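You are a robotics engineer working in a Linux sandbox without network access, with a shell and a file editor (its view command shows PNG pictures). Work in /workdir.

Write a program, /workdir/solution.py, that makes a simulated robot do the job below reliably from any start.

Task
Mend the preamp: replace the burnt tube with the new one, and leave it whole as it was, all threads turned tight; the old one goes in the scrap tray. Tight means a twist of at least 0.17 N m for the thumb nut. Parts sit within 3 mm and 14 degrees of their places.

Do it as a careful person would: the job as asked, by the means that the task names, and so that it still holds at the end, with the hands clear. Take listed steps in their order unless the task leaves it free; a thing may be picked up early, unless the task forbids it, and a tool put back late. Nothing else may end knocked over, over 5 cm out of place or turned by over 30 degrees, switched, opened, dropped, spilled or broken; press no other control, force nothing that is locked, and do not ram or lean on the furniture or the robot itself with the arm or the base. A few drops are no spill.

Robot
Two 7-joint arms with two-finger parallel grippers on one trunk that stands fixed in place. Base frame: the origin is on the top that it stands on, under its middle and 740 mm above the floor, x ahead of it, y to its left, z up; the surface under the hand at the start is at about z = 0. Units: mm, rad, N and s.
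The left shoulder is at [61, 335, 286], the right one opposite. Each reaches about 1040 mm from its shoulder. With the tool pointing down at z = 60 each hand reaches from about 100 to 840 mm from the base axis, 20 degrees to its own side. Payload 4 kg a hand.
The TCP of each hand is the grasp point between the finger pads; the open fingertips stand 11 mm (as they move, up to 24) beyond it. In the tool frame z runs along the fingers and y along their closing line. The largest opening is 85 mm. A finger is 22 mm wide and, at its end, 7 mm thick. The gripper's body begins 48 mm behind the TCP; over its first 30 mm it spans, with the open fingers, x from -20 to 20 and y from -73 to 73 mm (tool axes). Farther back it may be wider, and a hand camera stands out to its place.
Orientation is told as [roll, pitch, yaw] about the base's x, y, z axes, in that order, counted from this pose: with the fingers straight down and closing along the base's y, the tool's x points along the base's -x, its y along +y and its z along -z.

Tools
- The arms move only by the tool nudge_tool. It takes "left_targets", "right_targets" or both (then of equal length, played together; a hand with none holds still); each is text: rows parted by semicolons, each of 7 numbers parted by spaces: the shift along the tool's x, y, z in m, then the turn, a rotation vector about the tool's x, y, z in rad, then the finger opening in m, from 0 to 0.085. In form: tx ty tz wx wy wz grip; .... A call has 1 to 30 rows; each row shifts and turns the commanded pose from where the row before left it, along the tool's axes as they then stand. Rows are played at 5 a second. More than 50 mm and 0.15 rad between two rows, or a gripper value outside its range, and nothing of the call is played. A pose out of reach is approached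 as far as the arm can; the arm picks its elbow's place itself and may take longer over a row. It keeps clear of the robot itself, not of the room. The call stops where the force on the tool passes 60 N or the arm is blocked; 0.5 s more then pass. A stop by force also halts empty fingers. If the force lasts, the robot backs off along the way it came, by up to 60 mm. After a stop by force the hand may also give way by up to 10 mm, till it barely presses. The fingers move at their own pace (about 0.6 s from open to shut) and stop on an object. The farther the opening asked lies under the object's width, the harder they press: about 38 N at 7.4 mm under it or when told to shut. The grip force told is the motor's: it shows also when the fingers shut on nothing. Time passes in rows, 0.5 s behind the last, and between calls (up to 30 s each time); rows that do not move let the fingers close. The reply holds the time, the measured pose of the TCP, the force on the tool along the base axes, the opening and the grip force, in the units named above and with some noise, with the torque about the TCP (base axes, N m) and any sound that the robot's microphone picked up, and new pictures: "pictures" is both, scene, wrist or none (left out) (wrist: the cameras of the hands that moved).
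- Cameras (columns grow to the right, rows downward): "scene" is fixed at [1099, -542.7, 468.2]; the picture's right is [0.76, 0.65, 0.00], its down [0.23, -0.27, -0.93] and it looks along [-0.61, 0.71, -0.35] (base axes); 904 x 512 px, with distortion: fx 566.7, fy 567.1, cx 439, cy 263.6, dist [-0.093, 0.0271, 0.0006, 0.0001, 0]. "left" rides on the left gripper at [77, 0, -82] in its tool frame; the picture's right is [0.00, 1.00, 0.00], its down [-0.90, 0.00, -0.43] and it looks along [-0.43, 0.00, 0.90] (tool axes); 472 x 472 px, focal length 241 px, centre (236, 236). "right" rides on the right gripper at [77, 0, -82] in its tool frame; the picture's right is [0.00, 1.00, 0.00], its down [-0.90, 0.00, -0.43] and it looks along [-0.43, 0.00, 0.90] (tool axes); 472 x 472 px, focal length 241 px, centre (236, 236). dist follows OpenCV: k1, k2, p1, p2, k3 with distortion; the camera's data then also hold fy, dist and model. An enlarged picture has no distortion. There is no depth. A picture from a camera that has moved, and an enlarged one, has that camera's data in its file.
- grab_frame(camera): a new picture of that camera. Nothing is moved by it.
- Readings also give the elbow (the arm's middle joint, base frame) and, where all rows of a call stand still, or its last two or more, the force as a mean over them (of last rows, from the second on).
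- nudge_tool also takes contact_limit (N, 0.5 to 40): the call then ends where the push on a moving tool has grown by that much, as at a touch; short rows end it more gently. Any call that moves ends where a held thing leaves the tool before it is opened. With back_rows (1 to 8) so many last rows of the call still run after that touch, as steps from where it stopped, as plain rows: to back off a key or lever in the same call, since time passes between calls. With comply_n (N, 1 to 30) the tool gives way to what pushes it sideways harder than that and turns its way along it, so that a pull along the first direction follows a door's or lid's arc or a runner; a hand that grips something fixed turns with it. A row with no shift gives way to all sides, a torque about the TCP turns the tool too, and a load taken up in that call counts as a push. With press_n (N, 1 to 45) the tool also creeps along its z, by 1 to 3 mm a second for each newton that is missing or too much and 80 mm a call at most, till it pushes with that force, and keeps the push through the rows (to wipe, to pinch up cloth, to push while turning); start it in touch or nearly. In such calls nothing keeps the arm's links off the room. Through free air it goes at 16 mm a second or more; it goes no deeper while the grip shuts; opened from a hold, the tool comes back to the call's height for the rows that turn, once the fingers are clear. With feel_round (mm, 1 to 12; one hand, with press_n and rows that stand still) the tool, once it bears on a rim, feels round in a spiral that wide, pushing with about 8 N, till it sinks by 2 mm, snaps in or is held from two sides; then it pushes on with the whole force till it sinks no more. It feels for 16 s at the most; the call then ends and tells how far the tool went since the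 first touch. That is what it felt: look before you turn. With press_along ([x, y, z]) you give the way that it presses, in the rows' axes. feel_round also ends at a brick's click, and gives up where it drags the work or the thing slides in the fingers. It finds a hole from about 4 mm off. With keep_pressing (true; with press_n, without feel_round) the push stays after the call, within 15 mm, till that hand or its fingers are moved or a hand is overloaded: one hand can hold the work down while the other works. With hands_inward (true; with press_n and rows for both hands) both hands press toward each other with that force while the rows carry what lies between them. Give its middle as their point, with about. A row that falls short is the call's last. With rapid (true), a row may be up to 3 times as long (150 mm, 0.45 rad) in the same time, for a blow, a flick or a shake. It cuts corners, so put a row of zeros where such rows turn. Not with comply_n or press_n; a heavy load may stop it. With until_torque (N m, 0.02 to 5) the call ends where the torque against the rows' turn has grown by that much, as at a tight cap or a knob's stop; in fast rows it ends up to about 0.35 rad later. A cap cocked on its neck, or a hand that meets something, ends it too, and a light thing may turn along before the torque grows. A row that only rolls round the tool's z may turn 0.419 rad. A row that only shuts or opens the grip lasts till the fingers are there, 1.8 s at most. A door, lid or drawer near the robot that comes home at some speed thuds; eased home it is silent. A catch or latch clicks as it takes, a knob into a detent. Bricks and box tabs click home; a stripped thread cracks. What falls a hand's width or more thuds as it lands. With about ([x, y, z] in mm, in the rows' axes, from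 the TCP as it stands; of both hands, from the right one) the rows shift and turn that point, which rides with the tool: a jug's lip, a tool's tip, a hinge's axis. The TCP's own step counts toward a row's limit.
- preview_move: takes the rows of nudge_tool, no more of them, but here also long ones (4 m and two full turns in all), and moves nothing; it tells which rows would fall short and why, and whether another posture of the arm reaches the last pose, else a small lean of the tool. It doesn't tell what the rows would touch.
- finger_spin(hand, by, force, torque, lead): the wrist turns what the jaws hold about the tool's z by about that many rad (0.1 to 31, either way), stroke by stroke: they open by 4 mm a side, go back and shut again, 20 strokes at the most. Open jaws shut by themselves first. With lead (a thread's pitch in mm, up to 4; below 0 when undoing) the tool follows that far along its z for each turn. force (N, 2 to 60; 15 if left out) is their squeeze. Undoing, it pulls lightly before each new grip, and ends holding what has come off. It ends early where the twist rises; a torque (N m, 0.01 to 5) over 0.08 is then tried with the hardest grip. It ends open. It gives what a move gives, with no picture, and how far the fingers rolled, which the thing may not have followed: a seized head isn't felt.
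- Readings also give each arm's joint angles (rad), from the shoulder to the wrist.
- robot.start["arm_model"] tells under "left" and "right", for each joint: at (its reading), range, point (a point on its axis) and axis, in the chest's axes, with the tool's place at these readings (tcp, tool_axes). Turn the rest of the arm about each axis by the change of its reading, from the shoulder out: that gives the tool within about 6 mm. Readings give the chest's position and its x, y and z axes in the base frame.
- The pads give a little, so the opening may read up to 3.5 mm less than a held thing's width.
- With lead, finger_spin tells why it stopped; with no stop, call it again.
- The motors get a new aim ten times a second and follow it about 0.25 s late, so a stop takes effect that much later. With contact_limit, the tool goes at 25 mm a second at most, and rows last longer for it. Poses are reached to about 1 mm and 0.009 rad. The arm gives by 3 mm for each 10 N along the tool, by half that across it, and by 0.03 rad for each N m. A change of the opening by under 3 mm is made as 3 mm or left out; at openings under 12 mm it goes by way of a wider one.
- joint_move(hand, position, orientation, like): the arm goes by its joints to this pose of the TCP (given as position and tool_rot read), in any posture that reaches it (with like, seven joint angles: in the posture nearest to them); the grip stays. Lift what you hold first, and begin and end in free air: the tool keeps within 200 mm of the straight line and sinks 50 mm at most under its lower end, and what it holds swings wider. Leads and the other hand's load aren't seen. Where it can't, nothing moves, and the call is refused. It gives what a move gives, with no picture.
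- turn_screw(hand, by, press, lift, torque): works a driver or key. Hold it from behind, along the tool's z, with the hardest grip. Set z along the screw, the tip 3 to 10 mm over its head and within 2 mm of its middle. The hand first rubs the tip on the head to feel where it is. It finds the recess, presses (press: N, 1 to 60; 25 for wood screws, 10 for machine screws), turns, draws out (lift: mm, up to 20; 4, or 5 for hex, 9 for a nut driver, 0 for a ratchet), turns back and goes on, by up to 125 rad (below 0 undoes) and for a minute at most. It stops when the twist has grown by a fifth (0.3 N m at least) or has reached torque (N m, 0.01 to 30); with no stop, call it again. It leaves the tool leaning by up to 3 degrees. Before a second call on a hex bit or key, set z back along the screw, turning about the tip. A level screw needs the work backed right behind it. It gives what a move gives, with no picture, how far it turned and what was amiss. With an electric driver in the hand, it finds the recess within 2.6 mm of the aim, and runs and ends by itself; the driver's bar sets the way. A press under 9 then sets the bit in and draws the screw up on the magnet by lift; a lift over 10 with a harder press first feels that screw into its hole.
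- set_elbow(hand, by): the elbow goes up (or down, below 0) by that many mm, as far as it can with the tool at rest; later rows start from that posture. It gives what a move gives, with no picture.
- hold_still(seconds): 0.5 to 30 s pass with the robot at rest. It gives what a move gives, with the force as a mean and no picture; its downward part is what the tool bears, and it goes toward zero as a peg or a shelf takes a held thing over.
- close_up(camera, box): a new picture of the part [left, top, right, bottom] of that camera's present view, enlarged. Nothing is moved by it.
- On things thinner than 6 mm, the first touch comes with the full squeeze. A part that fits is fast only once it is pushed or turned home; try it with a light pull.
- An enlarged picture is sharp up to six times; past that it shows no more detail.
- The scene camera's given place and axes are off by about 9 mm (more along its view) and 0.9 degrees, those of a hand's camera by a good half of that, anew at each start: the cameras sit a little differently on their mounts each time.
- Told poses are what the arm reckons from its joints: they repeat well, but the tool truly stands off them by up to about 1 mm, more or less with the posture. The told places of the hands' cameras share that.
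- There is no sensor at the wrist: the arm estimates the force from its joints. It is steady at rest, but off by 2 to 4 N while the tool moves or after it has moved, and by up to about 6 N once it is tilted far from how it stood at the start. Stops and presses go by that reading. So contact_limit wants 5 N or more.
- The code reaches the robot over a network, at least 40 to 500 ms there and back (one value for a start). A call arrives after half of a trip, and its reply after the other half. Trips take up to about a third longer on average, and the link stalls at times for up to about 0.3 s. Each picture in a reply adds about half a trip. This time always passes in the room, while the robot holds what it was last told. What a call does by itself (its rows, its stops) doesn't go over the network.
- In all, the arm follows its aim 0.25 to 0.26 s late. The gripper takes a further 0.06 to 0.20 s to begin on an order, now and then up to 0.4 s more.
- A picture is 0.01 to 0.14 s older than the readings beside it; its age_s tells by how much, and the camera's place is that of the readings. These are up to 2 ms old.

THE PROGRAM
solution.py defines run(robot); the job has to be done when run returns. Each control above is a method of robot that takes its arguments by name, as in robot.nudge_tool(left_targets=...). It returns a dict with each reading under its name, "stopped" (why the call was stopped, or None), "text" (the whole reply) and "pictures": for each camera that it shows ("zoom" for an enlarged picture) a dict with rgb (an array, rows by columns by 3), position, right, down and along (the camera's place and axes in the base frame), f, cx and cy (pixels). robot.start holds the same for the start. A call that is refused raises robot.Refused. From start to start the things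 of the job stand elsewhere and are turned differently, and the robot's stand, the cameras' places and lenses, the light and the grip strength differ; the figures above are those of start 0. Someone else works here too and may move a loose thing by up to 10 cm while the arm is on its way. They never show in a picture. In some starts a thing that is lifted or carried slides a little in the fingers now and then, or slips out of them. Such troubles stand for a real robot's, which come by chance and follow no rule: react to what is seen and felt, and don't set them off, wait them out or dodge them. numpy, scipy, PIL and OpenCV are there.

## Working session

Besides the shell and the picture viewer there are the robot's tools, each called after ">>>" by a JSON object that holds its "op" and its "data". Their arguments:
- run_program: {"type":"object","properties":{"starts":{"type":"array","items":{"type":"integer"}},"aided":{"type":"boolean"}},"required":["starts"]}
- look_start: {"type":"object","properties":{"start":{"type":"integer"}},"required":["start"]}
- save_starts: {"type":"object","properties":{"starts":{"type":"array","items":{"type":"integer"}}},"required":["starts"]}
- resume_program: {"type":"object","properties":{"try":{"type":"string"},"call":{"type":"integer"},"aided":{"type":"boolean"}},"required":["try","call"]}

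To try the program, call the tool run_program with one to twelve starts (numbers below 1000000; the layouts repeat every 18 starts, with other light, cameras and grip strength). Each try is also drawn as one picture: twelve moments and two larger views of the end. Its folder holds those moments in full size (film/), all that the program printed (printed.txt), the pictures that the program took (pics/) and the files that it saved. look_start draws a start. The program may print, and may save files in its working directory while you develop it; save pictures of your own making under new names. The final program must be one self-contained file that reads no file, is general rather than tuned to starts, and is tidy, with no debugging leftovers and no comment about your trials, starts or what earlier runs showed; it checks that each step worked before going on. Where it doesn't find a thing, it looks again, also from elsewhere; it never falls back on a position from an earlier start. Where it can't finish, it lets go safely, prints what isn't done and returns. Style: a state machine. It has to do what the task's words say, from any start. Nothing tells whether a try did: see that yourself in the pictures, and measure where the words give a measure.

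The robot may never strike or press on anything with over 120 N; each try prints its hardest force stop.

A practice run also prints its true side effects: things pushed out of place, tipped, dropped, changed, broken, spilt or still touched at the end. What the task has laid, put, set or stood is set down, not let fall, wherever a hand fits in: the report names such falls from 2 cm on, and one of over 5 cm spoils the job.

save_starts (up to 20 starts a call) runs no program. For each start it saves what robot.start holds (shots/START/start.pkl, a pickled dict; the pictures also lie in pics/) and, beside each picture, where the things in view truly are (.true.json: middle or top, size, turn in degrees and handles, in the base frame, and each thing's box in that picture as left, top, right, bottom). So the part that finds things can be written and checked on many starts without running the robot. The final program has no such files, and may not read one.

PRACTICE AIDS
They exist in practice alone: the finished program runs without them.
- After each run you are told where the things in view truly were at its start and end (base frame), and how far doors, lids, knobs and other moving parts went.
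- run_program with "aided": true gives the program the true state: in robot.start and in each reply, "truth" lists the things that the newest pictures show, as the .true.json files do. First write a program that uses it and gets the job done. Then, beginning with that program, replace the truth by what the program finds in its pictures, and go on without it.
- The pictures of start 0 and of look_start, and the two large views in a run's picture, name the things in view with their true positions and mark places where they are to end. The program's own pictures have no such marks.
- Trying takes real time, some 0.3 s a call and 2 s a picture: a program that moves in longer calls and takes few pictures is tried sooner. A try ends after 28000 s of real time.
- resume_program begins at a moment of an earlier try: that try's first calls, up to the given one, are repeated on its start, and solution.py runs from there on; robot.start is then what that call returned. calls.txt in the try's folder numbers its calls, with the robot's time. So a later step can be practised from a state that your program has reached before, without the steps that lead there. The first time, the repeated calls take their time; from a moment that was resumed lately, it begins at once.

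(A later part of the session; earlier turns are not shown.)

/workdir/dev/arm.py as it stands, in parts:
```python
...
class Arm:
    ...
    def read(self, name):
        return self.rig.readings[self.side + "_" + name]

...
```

```bash
cd /workdir/dev; sed -n 1,330p job.py
```

```text
# ---------------------------------------------------------------- the job

SWING, NUT_GRIP, NUT_HOLD, NUT_SINK = 0.6, 12.0, 9.5, 5.5
PATIENCE, MOST_STEPS, PROOF_TWIST = 4, 120, 0.34
SEATED = DECK + FLANGE + NUT_HEIGHT
STROKE_RISE = 2 * SWING / (2 * math.pi)


class Job(Bench):
    """The state machine: each state is one checked step, and next_state reads what is still to do."""

    def __init__(self, robot):
        super().__init__(robot)
        self.surveyed, self.first_sight, self.burnt_side = False, True, None

    def next_state(self):
        if not self.surveyed:
            return self.survey,
        if "pop" in self.rig.listen():
            for tube in (self.new, self.good):
                tube.status = "unseated" if tube.status == "plugged" else tube.status
        inside = self.old.status == "plugged" or self.new.status != "plugged" or self.good.status != "plugged"
        if self.preamp.status == "lost":
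            return self.refind_preamp,
        for arm in self.arms:
            if arm.load and arm.target:
                return self.set_down, arm
            if arm.load in self.nuts:
                return (self.park_nut if inside or self.cage.status != "fitted" else self.start_nut), arm
            if arm.load is self.cage:
                return (self.park_cage if inside else self.fit_cage), arm
            if arm.load is self.old:
                return self.scrap_old_tube, arm
            if arm.load is self.new:
                return self.plug_new_tube, arm
        for thing, state in zip([self.cage, self.new, self.old] + self.nuts,
                                [self.refind_cage] + [self.refind_tube] * 2 + [self.refind_nut] * 2):
            if thing.status == "lost":
                return state, thing
        for tube in (self.old, self.new):
            if tube.status == "loose":
                return self.fetch_tube, tube
        for nut in self.nuts:
            if nut.status == "loose":
                return self.fetch_nut, nut
        if inside:
            for nut in self.nuts:
                if nut.status in ("tight", "threaded"):
                    return self.unscrew_nut, nut
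            if self.cage.status != "parked":
                return self.take_cage,
            if self.old.status == "plugged":
                return self.pull_old_tube,
            if self.new.status == "standing":
                return self.take_new_tube,
            return self.press_tube, self.new if self.new.status == "unseated" else self.good
        if self.cage.status != "fitted":
            return self.take_cage,
        for nut in self.nuts:
            if nut.status != "tight":
                return (self.screw_nut if nut.status == "threaded" else self.take_nut), nut
        return None

    def run(self):
        setbacks = collections.Counter()
        for _ in range(MOST_STEPS):
            step = self.next_state()
            if step is None or setbacks[step] > PATIENCE:
                break
            setbacks[step] += not self.attempt(*step)
        for arm in sorted(self.arms, key=lambda arm: not arm.load):
            if arm.load and not self.attempt(self.put_away, arm) and arm.load:
                self.attempt(self.let_go, arm)
            self.attempt(self.fly, arm, arm.home) or self.attempt(arm.unwind)
        self.report()

    def report(self):
        wanted = {self.old: "scrapped", self.new: "plugged", self.good: "plugged", self.cage: "fitted",
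                  self.nuts[0]: "tight", self.nuts[1]: "tight"}
        left = [f"the {thing.name} is {thing.status}, not {status}" for thing, status in wanted.items()
                if thing.status != status]
        print("Not done: " + "; ".join(left) + "." if left else "The preamp is mended.")

    # Getting to know the bench

    def survey(self):
        views = [arm.view(arm.lens) for arm in self.arms]
        for arm in self.arms:
            arm.unwind()
        self.station = None
        for arm in self.arms + [None]:
            frame, score = search(views, self.preamp.pattern(0), vec(500, 0, 0), 350, 10, self.preamp.turns)[0]
            if score > 0.4 and self.first_sight or arm is None:
                break
            self.travel(arm, Frame((470, 120 * arm.sign, 400), hand_down(-0.6 * arm.sign)), WIDE_OPEN)
            views.append(arm.look())
        self.first_sight = False
        self.mount_on(frame)
        self.station = frame
        views = [view for arm in self.arms[::-1] for view in self.calibrate(arm)]
        self.station = self.preamp.frame
        for thing, side in ((self.block, -1), (self.tray, 1)):
            near = self.station(0, 205 * side, 20)
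            around = near + circle(0.7 * thing.size, 0.0, 12)
            views.sort(key=lambda view: np.linalg.norm(view.eye - near) - 900 * view.shows(around, self.boxes()).mean())
            if not any(self.recognise(thing, view, near, 110) for view in views):
                self.find(thing, near)
        self.surveyed = True

    def mount_on(self, frame):
        """Places the preamp with its cage and nuts."""
        self.preamp.frame, self.cage.frame = frame, frame.lifted(DECK)
        for nut in self.nuts:
            nut.frame = frame.moved((0, nut.side * STUD_SPAN, SEATED))

    def calibrate(self, arm):
        """Finds how a hand's camera sits on its mount, from three looks at the preamp."""
        start, views = self.preamp.frame, []
        for roll, distance in ((1.1, 220), (0, 150), (-1.1, 150)):
            self.hover(arm, start(-20, 60 * arm.sign, 70), distance, roll * arm.sign)
            views.append(arm.look())

        def outline(values, view):
            view.place(values[:6])
            self.mount_on(start.moved((*values[6:8], 0), (0, 0, values[8])))
            return Edges.joined(*(thing.edges(view, thing.frame).behind(view, self.boxes(thing))
                                  for thing in [self.preamp, self.cage] + self.nuts))

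        values, share = np.zeros(9), 0.0
        for shift in near_by(ORIGIN, 14.0) + near_by(ORIGIN, 26.0, 0.5) + near_by(ORIGIN, 7.0):
            found = fit(views, outline, np.r_[np.zeros(6), values[6:] + shift.p],
                        (5, 5, 8, 0.007, 0.007, 0.007, 12, 12, 0.07), (18, 14, 10, 10, 7, 7, 4, 4, 2.5, 1.5, 1, 1))
            values, share = max((values, share), found, key=lambda entry: entry[1])
            if share > 0.85:
                break
        for view in views:
            outline(values, view)
        if share < 0.68:
            raise Trouble("the preamp's outline does not fit")
        arm.mount, around = values[:6], self.preamp.frame.out(border((-150, -155), (95, 155), BOARD_TOP, 15.0))
        board = np.vstack([view.colours(around)[view.shows(around, self.boxes())] for view in views])
        gain = BOARD_COLOUR / np.median(board, axis=0)
        arm.gain[:] = gain / np.prod(gain) ** (1 / 3)
        return views

    def refind_preamp(self):
        """Looks for the preamp from above, with a free hand, when a close look has missed it."""
        middle = self.preamp.frame(-30, 0, DECK)
        arm = min(self.arms, key=lambda arm: (arm.load is not None, np.linalg.norm(middle - arm.shoulder)))
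        self.hover(arm, middle, 260)
        view = arm.look()
        guess, _ = search([view], self.preamp.pattern(0), middle, 160, 8, self.preamp.turns)[0]
        frame, share = self.locate(self.preamp, [view], guess, (10, 10, 0, 0, 0, 0.06), (16, 12, 8, 5, 3, 1.5, 1))
        if share < 0.45:
            raise Trouble("the preamp is not to be seen")
        self.shift_preamp(frame)
        self.preamp.status = None

    # Giving up

    def put_away(self, arm):
        if arm.load is self.new and not arm.target:
            arm.target = level(*self.block.frame.p, (arm.aim @ arm.hold).yaw)
        if arm.target:
            self.set_down(arm)
        elif arm.load in self.nuts:
            self.park_nut(arm)
        elif arm.load is self.cage:
            self.park_cage(arm)
        else:
            self.let_go(arm)

    def let_go(self, arm):
        """Lowers the load until it bears on something, and opens the hand there."""
        arm.feel(20 - arm.aim.p[2], step=4.0)
        arm.release(arm.load.gap(arm.hold.inverse()), "loose")
        self.rise(arm, 50)

    # Things that lie about

    @staticmethod
    def round_about(frame):
        return [frame.moved((0, 0, 0), (0, 0, angle)) for angle in np.radians(np.arange(0, 360, 20))]

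    def free_spots(self, thing):
        """Places on the board with room all round them for a thing, the nearest to it first."""
        spots = [self.station(u, v, BOARD_TOP) for u, v in
                 ((110, -190), (-95, -195), (115, -90), (115, 20), (115, 130), (125, 200), (-115, 190))]
        free = [spot for spot in spots if min(box.distance(spot) for box in self.boxes(thing)) > thing.size / 2 + 28]
        return sorted(free or spots, key=lambda spot: np.linalg.norm(spot - thing.frame.p))

    def fetch_tube(self, tube):
        """Picks up a lying tube for the holder or the tray, or failing that to lay it more handily."""
        view = self.find(tube, tube.middle(tube.frame) if tube.frame else self.block.frame.p)
        slants, goals = (([1.3, 1.05, SQUARE], self.round_about(self.block.frame)) if tube is self.new else
                         ([SQUARE, 1.3, 1.85, 1.05], self.tray_beds()))
        plan = self.plan_carry(tube, tube.grasps(slants), [tube.frame], goals)
        if plan is None:
            beds = self.handy_beds(tube, [1.3, 1.05], goals, [
                lying(*(spot + BASE_RADIUS * UP), self.station.yaw + k * SQUARE)
                for spot in self.free_spots(tube) for k in range(4)])
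            plan = (self.plan_carry(tube, tube.grasps([SQUARE, 1.3, 1.85, 1.05]), [tube.frame], beds)
                    or self.plan_carry(tube, tube.end_grasps(), [tube.frame], beds))
        elif tube is self.old:
            plan = (*plan[:3], None)
        self.pick_up(tube, plan, view)

    def fetch_nut(self, nut):
        """Picks up a stray nut so as to set it down upright, or else a quarter turn nearer to that."""
        view = self.find(nut, nut.middle(nut.frame))
        sources, slants = self.round_about(nut.frame), [0.0, 0.95, 0.6]
        upright, sideways, inverted = ([nut.tipped(spot, tilt, yaw) for spot in self.free_spots(nut)[:2]
                                        for yaw in np.radians(np.arange(0, 360, 30))] for tilt in (0, SQUARE, math.pi))
        plan = (self.plan_carry(nut, nut.grasps(slants), sources, upright)
                or self.plan_carry(nut, nut.grasps([2.2, 2.55, SQUARE, 1.2, 1.9]), sources,
                                   self.handy_beds(nut, slants[1:], upright, sideways))
                or self.plan_carry(nut, nut.grasps([math.pi]), sources, inverted))
        self.pick_up(nut, plan, view)

    def pick_up(self, thing, plan, first_view):
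        if plan is None:
            raise Trouble(f"the fingers find no room round the {thing.name}")
        arm, grasp, source, target = plan
        self.travel(arm, (source @ grasp).lifted(40), thing.gap(grasp, 20))
        view = arm.look(thing.middle(source), thing.size + 5)
        frame, share = self.locate(thing, [view], source, thing.spread, thing.reaches)
        if share < 0.42 or np.linalg.norm(thing.middle(frame) - thing.middle(source)) > 7:
            raise Trouble(f"the {thing.name} is no longer where it was seen")
        both, share = self.locate(thing, [first_view, view], frame, (4, 4, 4, 0.1, 0.1, 0), thing.reaches[2:])
        thing.frame, arm.grip = both if share > 0.42 else frame, thing.gap(grasp)
        self.descend(arm, thing.frame @ grasp)
        arm.seize(thing, target)
        self.rise(arm, 16)

    def set_down(self, arm):
        thing, target = arm.load, arm.target
        standing = thing is self.new and target.R[2, 2] > 0.5
        self.travel(arm, arm.carrying(target).lifted(30))
        self.see_load(arm, arm.look(thing.middle(arm.tool @ arm.hold), thing.size + 10))
        self.lower(arm, near_by(target, 5.0, arm.aim.yaw), 18 if standing else 8, 6.0, 0.8)
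        status = "standing" if standing else "lost" if thing in self.nuts else "loose"
        arm.release(thing.gap(arm.hold.inverse(), 14), status)
        thing.frame = target if standing else thing.frame
        self.rise(arm, 70)

    def refind_tube(self, tube):
        """Finds out whether a tube that has left the fingers stands in its socket or elsewhere, or lies."""
        near, socket = tube.middle(tube.frame), self.preamp.socket(self.burnt_side or 0)
        self.clear_hands()
        if tube.frame.R[2, 2] > 0.7:
            on_pins = level(*near[:2], self.floor(near) + SPIGOT, 0)
            seats = [seat for seat in (self.block.frame, socket) if np.hypot(*(seat.p - near)[:2]) < 40]
            guesses = [guess for seat in seats + [on_pins] for guess in near_by(seat, 6.0) + near_by(seat, 11.0, 0.5)]
            arm = self.nearest_arm(near)
            self.hover(arm, tube.middle(guesses[0]), 95, aside=30)
            frame, share = self.best_fit(tube, arm.look(tube.middle(guesses[0]), 70), guesses, (3, 3, 3, 0.05, 0.05, 0))
            if share > 0.62:
                in_socket = np.hypot(*(frame.p - socket.p)[:2]) < 4
                tube.frame = frame
                tube.status = "plugged" if tube is self.old else "unseated" if in_socket else "standing"
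                return
        tube.status = "missing" if tube is self.old else "lost"
        self.find(tube, near)
        in_tray = (abs(self.tray.frame.into(tube.middle(tube.frame))) < (55, 40, 25)).all()
        tube.status = "scrapped" if in_tray and tube is self.old else "loose"

    def clear_hands(self):
        """Draws a hand that has lost its load straight up out of the way."""
        for arm in self.arms:
            if arm.aim.p[2] < 260:
                self.rise(arm, 45)

    # Thumb nuts

    def nut_pose(self, nut, height, roll=0.0):
        """The tool over a stud with its camera away from the cage, to grip a nut whose top is this high."""
        stud = self.preamp.stud(nut.side)
        return Frame(at_height(stud.p, height + NUT_GRIP), hand_down(stud.yaw + nut.side * math.pi / 2 + roll))

    def nut_arm(self, nut):
        poses = [self.nut_pose(nut, height, roll) for height in (SEATED, SEATED + 45) for roll in (-SWING, 0, SWING)]
        return max(self.arms, key=lambda arm: arm.ease(*poses))

    def reach_nut(self, nut, height, doubt):
        """Brings the open fingers round a nut on its stud; gives the arm and the nut's height."""
        arm = self.nut_arm(nut)
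        self.travel(arm, self.nut_pose(nut, height + 22), NUT_GAP + 4)
        self.see_preamp(arm.look(), (8, 5, 3, 1.5))
        height = self.see_nut_on_stud(arm, nut, height, doubt)
        arm.grip = NUT_GAP
        self.descend(arm, self.nut_pose(nut, height))
        return arm, height

    def strokes(self, arm, nut, height, way, count):
        """Turns a nut off (way 1) or on (-1) by short strokes that keep clear of the cage; ends gripping it."""
        for first in range(0, count, 3):
            rows = []
            for _ in range(min(3, count - first)):
                rows += arm.rest(1, NUT_GAP) + arm.roll(self.nut_pose(nut, height, -way * SWING))
                rows += arm.rest(1) + arm.rest(1, 0.0)
                height = max(height + way * STROKE_RISE, SEATED)
                rows += arm.roll(self.nut_pose(nut, height, way * SWING)) + arm.rest(1)
            if arm.play(rows) or abs(arm.opening - nut.width) > 2:
                arm.set_grip(NUT_GAP)
                self.rise(arm, 25)
                raise Trouble(f"the {nut.name} could not be turned")
        return height

    def check_nut(self, arm, nut, height):
        """Lets go of a nut on its stud and measures its height."""
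        arm.set_grip(NUT_GAP)
        arm.play(arm.roll(self.nut_pose(nut, height)) + arm.rest(2))
        return self.see_nut_on_stud(arm, nut, height, 1.5)

    def unscrew_nut(self, nut):
        arm, height = self.reach_nut(nut, nut.frame.p[2], 0.3 if nut.status == "tight" else 1.5)
        nut.status = "threaded"
        for _ in range(14):
            count = int(np.clip(math.ceil((SEATED + 5.8 - height) / STROKE_RISE), 3, 12))
            height = self.check_nut(arm, nut, self.strokes(arm, nut, height, 1, count))
            if height > SEATED + 4.5:
                pose = self.nut_pose(nut, height + NUT_HOLD - NUT_GRIP)
                arm.settle(pose, 0.6)
                arm.seize(nut)
                low = arm.tool.p[2]
                arm.play(arm.line(arm.aim.lifted(3.5)) + arm.rest(2))
                if arm.tool.p[2] - low > 2.2 and not arm.feel(12.0, limit=9.0, step=3.0):
                    return
```

```bash
cd /workdir/dev; sed -n 331,650p job.py; cat hooks.py
```

```text
                arm.move(pose)
                arm.release(NUT_GAP, "threaded")
        raise Trouble(f"the {nut.name} does not come off")

    def nut_grasps(self, top):
        return [Frame(top + NUT_HOLD * UP, hand_down(self.preamp.frame.yaw + angle))
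                for angle in np.radians(np.arange(0, 360, 30))]

    def park_nut(self, arm):
        nut = arm.load
        boxes = self.obstacles()
        spots = [(35, 110), (-38, 105), (35, 85), (90, 160), (-100, 160)]
        options = []
        for rank, (u, v) in enumerate(spots):
            spot = self.preamp.frame(u, v * nut.side, 0)
            for pose in self.nut_grasps(at_height(spot, self.floor(spot) + NUT_HEIGHT)):
                away = abs(wrap(pose.yaw - arm.aim.yaw))
                margin = self.margin(arm, pose.lifted(4), NUT_GAP, boxes, nut.points(arm.hold) - 3 * UP)
                options.append((min(margin, 15) - 2 * rank - away, pose))
        pose = max(options, key=lambda option: option[0])[1]
        self.travel(arm, pose.lifted(20))
        self.see_load(arm, arm.look(nut.middle(arm.tool @ arm.hold), 35))
        place = level(*pose.lifted(-NUT_HOLD).p, (arm.aim @ arm.hold).yaw)
        self.lower(arm, [place], 8, 6.0, 1.0)
        arm.release(NUT_GAP, "parked")
        nut.frame = level(*nut.frame.p[:2], place.p[2], 0)
        self.rise(arm, 30)

    def refind_nut(self, nut):
        """Finds out whether a nut that has left the fingers sits on its stud, stands upright or lies astray."""
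        self.clear_hands()
        self.find(nut, nut.frame.p)
        top, tilt = nut.frame.p, math.acos(min(nut.frame.R[2, 2], 1))
        standing = self.floor(top) + NUT_HEIGHT
        if tilt < 0.2 and np.hypot(*(self.preamp.stud(nut.side).p - top)[:2]) < 3 and top[2] > SEATED:
            nut.frame, nut.status = level(*top, 0), "threaded"
        elif tilt < 0.14 and abs(top[2] - standing) < 4:
            nut.frame, nut.status = level(*top[:2], standing, 0), "parked"
        else:
            nut.status = "loose"

    def take_nut(self, nut):
        arm, boxes, stud = self.nut_arm(nut), self.obstacles(nut), self.nut_pose(nut, SEATED)
        pose = max(self.nut_grasps(nut.frame.p), key=lambda pose: min(
            self.margin(arm, pose.lifted(4), NUT_GAP, boxes), 15) - abs(wrap(pose.yaw - stud.yaw)))
        try:
            self.travel(arm, pose.lifted(25), NUT_GAP + 8)
            frame, share = self.best_fit(nut, arm.look(nut.frame.p, 30), near_by(nut.frame, 3.5), (2, 2, 0, 0, 0, 0))
            if share < 0.65:
                raise Trouble(f"the {nut.name} is no longer as it was seen")
            nut.frame, arm.grip = level(*frame.p, pose.yaw), NUT_GAP
            self.descend(arm, Frame(nut.frame.p + NUT_HOLD * UP, pose.R))
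        except Trouble:
            nut.status = "loose"
            raise
        arm.seize(nut)
        self.rise(arm, 10)

    def start_nut(self, arm):
        nut, stud = arm.load, Stud("stud")
        self.travel(arm, self.nut_pose(nut, STUD_TOP + NUT_HEIGHT + 30))
        self.see_preamp(arm.look(), (8, 5, 3, 1.5))
        guess = self.preamp.stud(nut.side)
        view = arm.look(guess.p + 18 * UP, 42)
        self.see_load(arm, view)
        tip, share = self.locate(stud, [view], guess, (1.5, 1.5, 0, 0, 0, 0), (2, 1.2, 0.7, 0.4))
        if share > 0.5:
            self.shift_preamp(Frame(self.preamp.frame.p + tip.p - guess.p, self.preamp.frame.R))
        place = level(*self.preamp.stud(nut.side).p[:2], SEATED + 6, (arm.aim @ arm.hold).yaw)
        self.lower(arm, near_by(place, 1.4, place.yaw), 11, 2.5)
        arm.release(NUT_GAP, "threaded")

    def tighten(self, arm, nut):
        """Pulls a seated nut up with the fingertips right down on the flange, where they bear best.

        Tells whether the wrist's twist has twice risen to well over what counts as tight.
        """
        proofs, start = 0, self.nut_pose(nut, SEATED, SWING)
        for _ in range(5):
            arm.play(arm.roll(start) + arm.line(start.lifted(-NUT_SINK)) + arm.rest(2))
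            reply = self.rig.call("finger_spin", hand=arm.side, by=0.4, force=30, torque=PROOF_TWIST, lead=1.0)
            arm.aim = arm.tool
            proofs += "torque asked for" in (reply["stopped"] or "")
            if proofs == 2:
                return True
        return False

    def screw_nut(self, nut):
        arm, height = self.reach_nut(nut, nut.frame.p[2], 1.5)
        for _ in range(8):
            count = int(np.clip(math.ceil((height - SEATED) / STROKE_RISE) + 8, 6, 18))
            height = self.check_nut(arm, nut, self.strokes(arm, nut, height, -1, count))
            if height < SEATED + 1.2 and self.tighten(arm, nut):
                nut.status = "tight"
                self.rise(arm, 35)
                return
        raise Trouble(f"the {nut.name} does not get tight")

    # The cage

    def cage_grasp(self, end):
        return Frame((0, 0, CAGE_HEIGHT - 10), hand_down(end * math.pi / 2))

    def cage_spots(self):
        return [self.station.moved((u, v, BOARD_TOP)) for v in (0, -50, 50, -100, 100) for u in (112, 130)]

    def plan_cage(self, arms, grasps):
        """The best arm, grasp and parking place for carrying the cage between the preamp and the board."""
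        cage, boxes, plans = self.cage, self.obstacles(self.cage), []
        seat = self.preamp.frame.lifted(DECK)
        for arm, grasp in itertools.product(arms, grasps):
            spots = self.cage_spots() if cage.status != "parked" else [cage.frame]
            for rank, spot in enumerate(spots):
                points = cage.points(grasp.inverse()) - vec(0, 0, 10)
                margin = min(self.margin(arm, spot @ grasp, CAGE_GAP, boxes, points, 140),
                             20 + 0.3 * arm.ease(seat @ grasp, (seat @ grasp).lifted(90)))
                plans.append((margin - 0.3 * rank, arm, grasp, spot))
        return max(plans, key=lambda plan: plan[0])[1:]

    def refind_cage(self, cage):
        """Finds out whether the cage sits on its studs, is perched on their tips, or stands somewhere else."""
        self.clear_hands()
        seat = self.preamp.frame.lifted(DECK)
        if np.hypot(*(cage.frame.p - seat.p)[:2]) < 60:
            view = self.look_at(seat(0, 0, CAGE_HEIGHT / 2), 170)
            perches = [seat.moved((0, 0, rise), (tilt, 0, yaw)) for yaw in (0, 0.06, -0.06)
                       for rise, tilt in ((0, 0), (8.5, 0.09), (8.5, -0.09), (17, 0))]
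            guesses = [guess for perch in perches for guess in near_by(perch, 5.0)]
            frame, share = self.best_fit(cage, view, guesses, (3, 3, 4, 0.04, 0.04, 0.04))
            if share > 0.7:
                seated = np.linalg.norm(cage.points(frame) - cage.points(seat), axis=1).max() < 5
                cage.frame, cage.status = (seat, "fitted") if seated else (frame, "perched")
                return
        self.find(cage, cage.frame.p)
        cage.status = "parked"

    def take_cage(self):
        cage = self.cage
        if abs(wrap(cage.frame.yaw - self.preamp.frame.yaw)) > math.pi / 2:
            cage.frame = cage.frame.moved((0, 0, 0), (0, 0, math.pi))
        arm, grasp, _ = self.plan_cage(self.arms, [self.cage_grasp(1), self.cage_grasp(-1)])
        self.travel(arm, (cage.frame @ grasp).lifted(54), CAGE_GAP)
        view = arm.look()
        frame, share = self.locate(cage, [view], cage.frame, cage.spread, cage.reaches)
        if share < cage.least_share:
            cage.status = "lost"
            raise Trouble("the cage is no longer where it was seen")
        cage.frame, status = frame, cage.status
        self.descend(arm, frame @ grasp)
        arm.seize(cage)
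        if status != "parked":
            for tube, side in ((self.old, 1), (self.good, -1)):
                tube.frame = tube.frame or self.preamp.socket(side)
            if arm.feel(24.0, limit=15.0, step=3.0):
                arm.move(frame @ grasp, step=5.0)
                arm.release(CAGE_GAP, status)
                self.rise(arm, 40)
                raise Trouble("the cage is caught")
        self.rise(arm, 20 if status == "parked" else 40)
        self.see_load(arm, arm.look())

    def park_cage(self, arm):
        _, _, spot = self.plan_cage([arm], [arm.hold.inverse()])
        self.travel(arm, arm.carrying(spot).lifted(25))
        self.see_load(arm, arm.look())
        self.lower(arm, [spot], 8, 5.0, 1.5)
        arm.release(CAGE_GAP, "parked")
        self.rise(arm, 50)

    def fit_cage(self, arm):
        self.travel(arm, arm.carrying(self.preamp.frame.lifted(152)))
        for height in (100, STUD_TOP + 5):
            view = arm.look()
            self.see_load(arm, view)
            self.cage.frame = view.tool @ arm.hold
            try:
                self.see_preamp(view)
            finally:
                self.cage.frame = None
            arm.move(arm.carrying(self.preamp.frame.lifted((arm.aim @ arm.hold).p[2])))
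            arm.move(arm.carrying(self.preamp.frame.lifted(height)), step=8.0)
        seat = self.preamp.frame.lifted(DECK)
        twisted = [seat.moved((0, 0, 0), (0, 0, yaw)) for yaw in (0.016, -0.016)]
        self.lower(arm, near_by(seat, 1.5, seat.yaw + math.pi / 2) + twisted, 21, 3.0)
        arm.release(CAGE_GAP, "fitted")
        self.rise(arm, 50)

    # The tubes

    def tell_tubes_apart(self):
        """The burnt tube is the one whose mirrored dome has turned white."""
        view = self.look_at(self.preamp.frame(0, 0, 120), 110)
        self.see_preamp(view)
        cap = np.vstack([circle(radius, GLASS_HEIGHT + math.sqrt(GLASS_RADIUS ** 2 - radius ** 2), 12) for radius in (3, 6, 9)])
        pale = {side: np.median(view.colours(self.preamp.socket(side).out(cap)).min(axis=1)) for side in (-1, 1)}
        self.burnt_side = max(pale, key=pale.get)
        self.old.frame, self.good.frame = (self.preamp.socket(side * self.burnt_side) for side in (1, -1))

    def tray_beds(self):
        tray = self.tray.frame
        return [lying(*tray(0, 0, BASE_RADIUS), tray.yaw + angle) for angle in (0, math.pi)]

    def pull_old_tube(self):
        tube = self.old
        if not self.burnt_side:
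            self.tell_tubes_apart()
        plan = self.plan_carry(tube, tube.grasps([0.87, 1.05, 0.7]), self.round_about(tube.frame), self.tray_beds())
        if plan is None:
            raise Trouble("no grasp leads from the burnt tube to the tray")
        arm, grasp, source, _ = plan
        self.travel(arm, (source @ grasp).lifted(45), TUBE_GAP)
        frame, share = self.locate(tube, [arm.look(tube.middle(source), 65)], source, (2, 2, 1, 0, 0, 0), tube.reaches)
        if share < 0.3:
            raise Trouble("the burnt tube is not where it was seen")
        tube.frame = frame
        self.descend(arm, frame @ grasp)
        arm.seize(tube)
        try:
            arm.move(arm.aim.lifted(22), step=3.0)
        finally:
            self.rig.sounds = self.rig.listen()[1:]

    def scrap_old_tube(self, arm):
        tube, tray, boxes = self.old, self.tray, self.obstacles()

        def bed():
            return max(self.tray_beds(), key=lambda bed: self.margin(arm, arm.carrying(bed), TUBE_GAP, boxes))

        self.travel(arm, arm.carrying(bed()).lifted(60))
        frame, share = self.locate(tray, [arm.look()], tray.frame, tray.spread, (10, 8) + tray.reaches)
        if share > 0.7:
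            tray.frame = frame
        else:
            self.find(tray, tray.frame.p)
            boxes = self.obstacles()
            self.travel(arm, arm.carrying(bed()).lifted(60))
        self.see_load(arm, arm.look(tube.middle(arm.tool @ arm.hold), 60))
        arm.move(arm.carrying(bed()).lifted(30))
        self.lower(arm, near_by(bed(), 10.0, bed().yaw), 22, 12.0, 1.5)
        arm.release(TUBE_GAP, "lost")
        self.refind_tube(tube)

    def take_new_tube(self):
        tube = self.new
        arm, views = self.nearest_arm(tube.frame.p), []
        frame, spread = level(*tube.frame.p, 0), (3, 3, 0.5, 0.02, 0.02, 0)
        for roll in (0, 2.0, -2.0, -2.7, 2.7, 1.0, -1.0):
            self.hover(arm, tube.middle(frame), 85, roll, 30)
            views.append(arm.look(tube.middle(frame), 50))
            frame, share = self.best_fit(tube, views[-1], near_by(frame, 5.0), spread)
            if share < tube.least_share:
                tube.status = "lost"
                raise Trouble("the new tube does not stand where it was left")
            frame, _ = self.locate(tube, views, frame, spread, tube.reaches[2:])
            keyed = tube.keyed(views[-1], frame)
            tube.frame = keyed or frame
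            if keyed:
                break
        else:
            raise Trouble("the new tube's key stripe is not seen")
        socket, boxes = self.preamp.socket(self.burnt_side), self.obstacles(tube)
        grasps = [Frame((0, 0, TUBE_HEIGHT - 5), hand_down(angle)) for angle in (0.5, -0.5, 0, 0.9, -0.9)]
        arm, grasp = max(itertools.product(self.arms, grasps), key=lambda plan: min(
            self.margin(plan[0], tube.frame @ plan[1], TUBE_GAP, boxes, lift=100),
            self.margin(plan[0], socket @ plan[1], TUBE_GAP, boxes, lift=100)))
        self.travel(arm, (tube.frame @ grasp).lifted(40), TUBE_GAP + 6)
        view = arm.look(tube.middle(tube.frame), 50)
        tube.frame, share = self.locate(tube, [view], tube.frame, (2, 2, 0.5, 0.01, 0.01, 0), tube.reaches)
        if share < tube.least_share:
            tube.status = "lost"
            raise Trouble("the new tube is no longer where it was seen")
        self.descend(arm, tube.frame @ grasp)
        arm.seize(tube)
        self.rise(arm, 22)

    def plug_new_tube(self, arm):
        tube = self.new
        self.travel(arm, arm.carrying(self.preamp.socket(self.burnt_side)).lifted(26))
        self.see_preamp(arm.look())
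        view = arm.look(tube.middle(arm.tool @ arm.hold), 50)
        self.see_load(arm, view)
        keyed = tube.keyed(view, view.tool @ arm.hold)
        if keyed:
            arm.hold = view.tool.inverse() @ keyed
        socket = self.preamp.socket(self.burnt_side)
        self.lower(arm, near_by(socket, 2.5, arm.aim.yaw)[:3], 16, 3.5)
        arm.feel(-24.0, limit=27.0)
        arm.release(TUBE_GAP - 2, "plugged" if "snap" in self.rig.sounds else "unseated")
        tube.frame = socket
        self.rise(arm, 45)

    def press_tube(self, tube):
        """Pushes a tube that is in its socket home with the shut fingertips."""
        middle = self.preamp.frame(0, 0, 120)
        self.see_preamp(self.look_at(middle, 110))
        arm = self.nearest_arm(middle)
        tube.frame = self.preamp.socket(self.burnt_side if tube is self.new else -self.burnt_side)
        pose = Frame(tube.frame(0, 0, TUBE_HEIGHT + finger_length(0)), hand_down(bearing(middle - arm.shoulder)))
        self.travel(arm, pose.lifted(18), 0.0)
        arm.settle(pose.lifted(14))
        arm.feel(-20.0)
        inside = abs(arm.tool.p[2] - pose.p[2]) < 4
        if inside:
            arm.feel(-24.0, limit=25.0)
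        self.rise(arm, 30)
        if not inside:
            tube.status = "lost" if tube is self.new else tube.status
            raise Trouble(f"the {tube.name} does not sit in its socket")
        tube.status = "plugged"


def run(robot):
    Job(robot).run()


# ======== dev hooks
import pickle, os, time, traceback, json
np.set_printoptions(precision=1, suppress=True, linewidth=170)
_log = open('log.txt', 'w')
_trace = open('trace.txt', 'w')
_n = [0, 0]
def _say(*a):
    print(*a, file=_log); _log.flush()
def _draw(view, edges, reach):
    im = view.image.astype(np.uint8)[:, :, ::-1].copy()
    px, n, miss, step, seen, band = edge_offsets(view, edges, reach)
    for q, m, s, ok in zip(px, miss, step, seen):
        if ok: cv2.circle(im, (int(q[0] * 16), int(q[1] * 16)), 18, (0, 255, 0) if s > 8 and abs(m) < 0.5 * band else (255, 0, 255), -1, cv2.LINE_AA, 4)
    return im
_fit = fit
def fit(views, outline, guess, spread, reaches, **k):
    v, s = _fit(views, outline, guess, spread, reaches, **k)
    import sys
    f = sys._getframe(1); who = f.f_code.co_name
    if who == 'locate':
        if f.f_back.f_code.co_name == 'best_fit': return v, s
        who = f.f_back.f_code.co_name + ':' + f.f_locals['thing'].name.replace(' ', '_')
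    _n[1] += 1
    im = _draw(views[-1], outline(v, views[-1]), reaches[-1])
    cv2.putText(im, '%.2f' % s, (4, 465), 0, 0.6, (0, 255, 255), 2)
    cv2.imwrite('f%03d_%s.jpg' % (_n[1], who.replace(':', '-')), im)
    _say('   fit%03d v%03d %s %.2f' % (_n[1], getattr(views[-1], 'n', -1), who, s), np.array2string(v * np.where(np.array(spread) < 0.25, 57.3, 1), precision=2))
    return v, s
_best = Bench.best_fit
def best_fit(self, thing, view, guesses, spread, about=None):
    import sys
    frame, s = _best(self, thing, view, guesses, spread, about)
    who = sys._getframe(1).f_code.co_name + ':' + thing.name.replace(' ', '_'); _n[1] += 1
    im = _draw(view, thing.edges(view, frame).behind(view, self.boxes(thing)), thing.reaches[-1])
    cv2.putText(im, '%.2f' % s, (4, 465), 0, 0.6, (0, 255, 255), 2)
    cv2.imwrite('f%03d_%s.jpg' % (_n[1], who.replace(':', '-')), im)
    a = about or guesses[0]; d = a.into(thing.middle(frame)) - a.into(thing.middle(guesses[0]))
    _say('   fit%03d v%03d %s %.2f' % (_n[1], getattr(view, 'n', -1), who, s), d, np.degrees(a.R.T @ rotvec(frame.R @ guesses[0].R.T)), 'SLID' if about and np.linalg.norm(d) > 4 else '')
    return frame, s
Bench.best_fit = best_fit
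_look = Arm.look
def look(self, *a):
    v = _look(self, *a); _n[0] += 1; v.n = _n[0]
    r = self.rig.readings
    pickle.dump(dict(rgb=v.image.astype(np.uint8), f=v.f, cx=v.centre[0] + .5, cy=v.centre[1] + .5, p=v.tool.p, R=v.tool.R, opening=self.opening, mount=self.mount, gain=self.gain, truth=r.get('truth'),
                     things={t.name: (t.frame.p, t.frame.R, t.status) for t in _job[0].things if t.frame}, hold=(self.hold.p, self.hold.R) if self.load else None), open('v%03d.pkl' % v.n, 'wb'))
    return v
Arm.look = look
_call = Rig.call
_calls = [0]
def call(self, name, **k):
    r = _call(self, name, **k); _calls[0] += 1
    if name not in ('grab_frame', 'close_up'):
        h = 'left' if 'left_targets' in k or k.get('hand') == 'left' else 'right'
        a = self.arms[h == 'left']; off = a.aim.inverse() @ a.tool
        print('c%d t%.1f' % (_calls[0], r['time_s']), name, h, len(k.get(h + '_targets', '').split(';')), {n: v for n, v in k.items() if 'targets' not in n}, 'p', a.tool.p, 'yaw %.2f tilt %.2f' % (a.tool.yaw, math.acos(min(1, -a.tool.R[2, 2]))), 'off', a.tool.p - a.aim.p, '%.3f' % np.linalg.norm(rotvec(off.R)), 'F', np.array(a.read('force')), 'Mz %.2f' % a.read('moment')[2], 'o', a.opening, 'g', a.read('grip_force'), 'j', np.array2string(np.array(a.read('joint angles')), precision=2), '|', r['text'].split('time_s')[0][:300].replace('\n', ' '), file=_trace); _trace.flush()
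    if r.get('stopped') or r.get('heard'):
        h = 'left' if 'left_targets' in k or k.get('hand') == 'left' else 'right'
        _say('   c%d' % _calls[0], h, np.array(r.get(h + '_position', 0)), np.array(r.get(h + '_force', 0)), r.get(h + '_opening'), 'HEARD %s' % r.get('heard') if r.get('heard') else '', (r.get('stopped') or '').replace('the force on the tool changed by as much as was asked', 'touch')[:110].split(';')[0])
    return r
Rig.call = call
_job = [None]
_next = Job.next_state
def next_state(self):
    _job[0] = self
    s = _next(self)
    _say('c%d t%.0f' % (_calls[0], self.rig.readings['time_s']), s and s[0].__name__, *([getattr(a, 'name', None) or getattr(a, 'side', a) for a in s[1:]] if s else []))
    try:
        rig = self.rig; robot, rig.robot = rig.robot, None
        import copyreg
        state = _freeze(self)
        pickle.dump(state, open('s%04d.pkl' % _calls[0], 'wb'))
    finally:
        rig.robot = robot
    return s
Job.next_state = next_state
def _freeze(job):
    def fz(o):
        if isinstance(o, Frame): return ('F', o.p, o.R)
        if isinstance(o, Thing): return ('T', job.things.index(o))
        if isinstance(o, Arm): return ('A', job.arms.index(o))
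        return ('V', o)
    plain = lambda o, skip: {k: fz(v) for k, v in vars(o).items() if k not in skip}
    return dict(job=plain(job, ('rig', 'arms', 'things', 'nuts')), things=[plain(t, ()) for t in job.things], arms=[plain(a, ('rig',)) for a in job.arms], calls=_calls[0])
def _thaw(job, s):
    def th(t): return Frame(t[1], t[2]) if t[0] == 'F' else job.things[t[1]] if t[0] == 'T' else job.arms[t[1]] if t[0] == 'A' else t[1]
    for o, d in [(job, s['job'])] + list(zip(job.things, s['things'])) + list(zip(job.arms, s['arms'])):
        for k, v in d.items(): setattr(o, k, th(v))
    _calls[0] = s['calls']
_init = Trouble.__init__
def _tinit(self, *a):
    _init(self, *a); _say('   !! c%d' % _calls[0], *a)
Trouble.__init__ = _tinit
def run(robot):
    global RESUME
    job = Job.__new__(Job)
    for (r_, c_), f_ in globals().get('CASES', {}).items():
        t_ = [float(l.split()[1]) for l in open('/workdir/runs/%s/calls.txt' % r_) if l.split()[0] == str(c_)][0]
        if abs(t_ - robot.start['time_s']) < 0.11:
            RESUME = '/workdir/runs/%s/s%04d.pkl' % (r_, c_); globals()['experiment'] = f_
    if RESUME:
        s = pickle.load(open(RESUME, 'rb'))
        robot.start['pictures'] = {h: s['arms'][i]['lens'][1] for i, h in enumerate(('right', 'left'))}
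    job.__init__(robot)
    if RESUME: _thaw(job, s)
    _job[0] = job
    try:
        (experiment(job) if 'experiment' in globals() else job.run())
    except Exception:
        _say(traceback.format_exc()); print(traceback.format_exc()[-600:])
    _say('end c%d t%.0f' % (_calls[0], job.rig.readings['time_s']), [(t.name, t.status) for t in job.things[3:]])
```

```bash
cd /workdir/dev; mkdir -p /workdir/bak/dev_0700 && cp *.py *.sh /workdir/bak/dev_0700/; cat geometry.py vision.py things.py arm.py bench.py job.py > /tmp/all.py
python3 - <<'E'
import ast,re,collections
src=open('/tmp/all.py').read(); t=ast.parse(src)
names=collections.Counter()
for n in ast.walk(t):
    if isinstance(n,ast.Name) and isinstance(n.ctx,ast.Load): names[n.id]+=1
    if isinstance(n,ast.Attribute) and isinstance(n.ctx,ast.Load): names[n.attr]+=1
for n in ast.walk(t):
    if isinstance(n,(ast.FunctionDef,ast.ClassDef)) and not names[n.name] and not n.name.startswith('__'): print('unused def',n.name)
    if isinstance(n,ast.Name) and isinstance(n.ctx,ast.Store) and not names[n.id] and n.id!='_': print('unused name',n.id,n.lineno)
    if isinstance(n,ast.Attribute) and isinstance(n.ctx,ast.Store) and not names[n.attr]: print('unused attr',n.attr,n.lineno)
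    if isinstance(n,(ast.Import,ast.ImportFrom)):
        for a in n.names:
            if not names[a.asname or a.name]: print('unused import',a.name)
# local unused
for f in ast.walk(t):
    if isinstance(f,ast.FunctionDef):
        st={n.id for n in ast.walk(f) if isinstance(n,ast.Name) and isinstance(n.ctx,ast.Store)}
        ld={n.id for n in ast.walk(f) if isinstance(n,ast.Name) and isinstance(n.ctx,ast.Load)}
        ar={a.arg for a in f.args.args}
        for x in (st|ar)-ld-{'_','self'}: print('local unused',f.name,x)
E
for f in geometry vision things arm bench job; do awk -v f=$f 'length>120{print f":"NR": "length}' $f.py; done; cat faults.py; python3 --version; ls /workdir/runs | tail -15
```

```text
unused def on_level
local unused search score
local unused span grasp
local unused edges view
local unused pattern z
local unused resting floor
local unused edges view
things:114: 122
things:167: 123
things:179: 121
things:233: 124
bench:39: 121
job:524: 128

def until(job, *names):
    nxt = Job.next_state
    armed = [False]
    def f(self):
        s = nxt(self)
        if s and s[0].__name__ in names and _fired[0]: 
            _say('reached', s[0].__name__); raise KeyboardInterrupt
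        return s
    Job.next_state = f
    try: job.run()
    except KeyboardInterrupt:
        for a in job.arms: job.attempt(job.fly, a, a.home)
_fired = [False]
def slip_when(thing, cond):
    """open the fingers for a moment at the first row where cond(load frame, frame at seize) holds"""
    play = Arm.play
    st = {}
    def f(self, rows, **o):
        if self.load is thing and not _fired[0]:
            pose = self.tool; st.setdefault('first', pose @ self.hold)
            for i, r in enumerate(rows):
                v = [float(x) for x in r.split()]
                pose = pose.moved(1000 * np.array(v[:3]), v[3:6])
                if cond(pose @ self.hold, st['first']):
                    _fired[0] = True
                    z = '0 0 0 0 0 0 %.4f'
                    self.rig.call('nudge_tool', **{self.side + '_targets': '; '.join(rows[:i + 1][:26] + [z % ((thing.width + 12) / 1000)] * 3)})
                    _say('   FAULT at', (pose @ self.hold).p)
                    play(self, [z % (self.grip / 1000)] * 2)
                    self.aim = self.tool
                    raise Trouble('fault: still held')
        return play(self, rows, **o)
    Arm.play = f
def slipper(name, cond, *ends):
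    def go(job):
        slip_when(getattr(job, name) if name[:3] != 'nut' else job.nuts[int(name[3])], cond); until(job, *ends)
    return go
up = lambda h: (lambda f, f0: f.p[2] - f0.p[2] > h)
away = lambda d: (lambda f, f0: np.hypot(*(f.p - f0.p)[:2]) > d)
Python 3.13.15
055_start72
056_start67
057_start77
058_start120
058_start121
058_start122
058_start123
058_start124
058_start125
058_start126
058_start127
058_start128
058_start129
058_start130
058_start131
```

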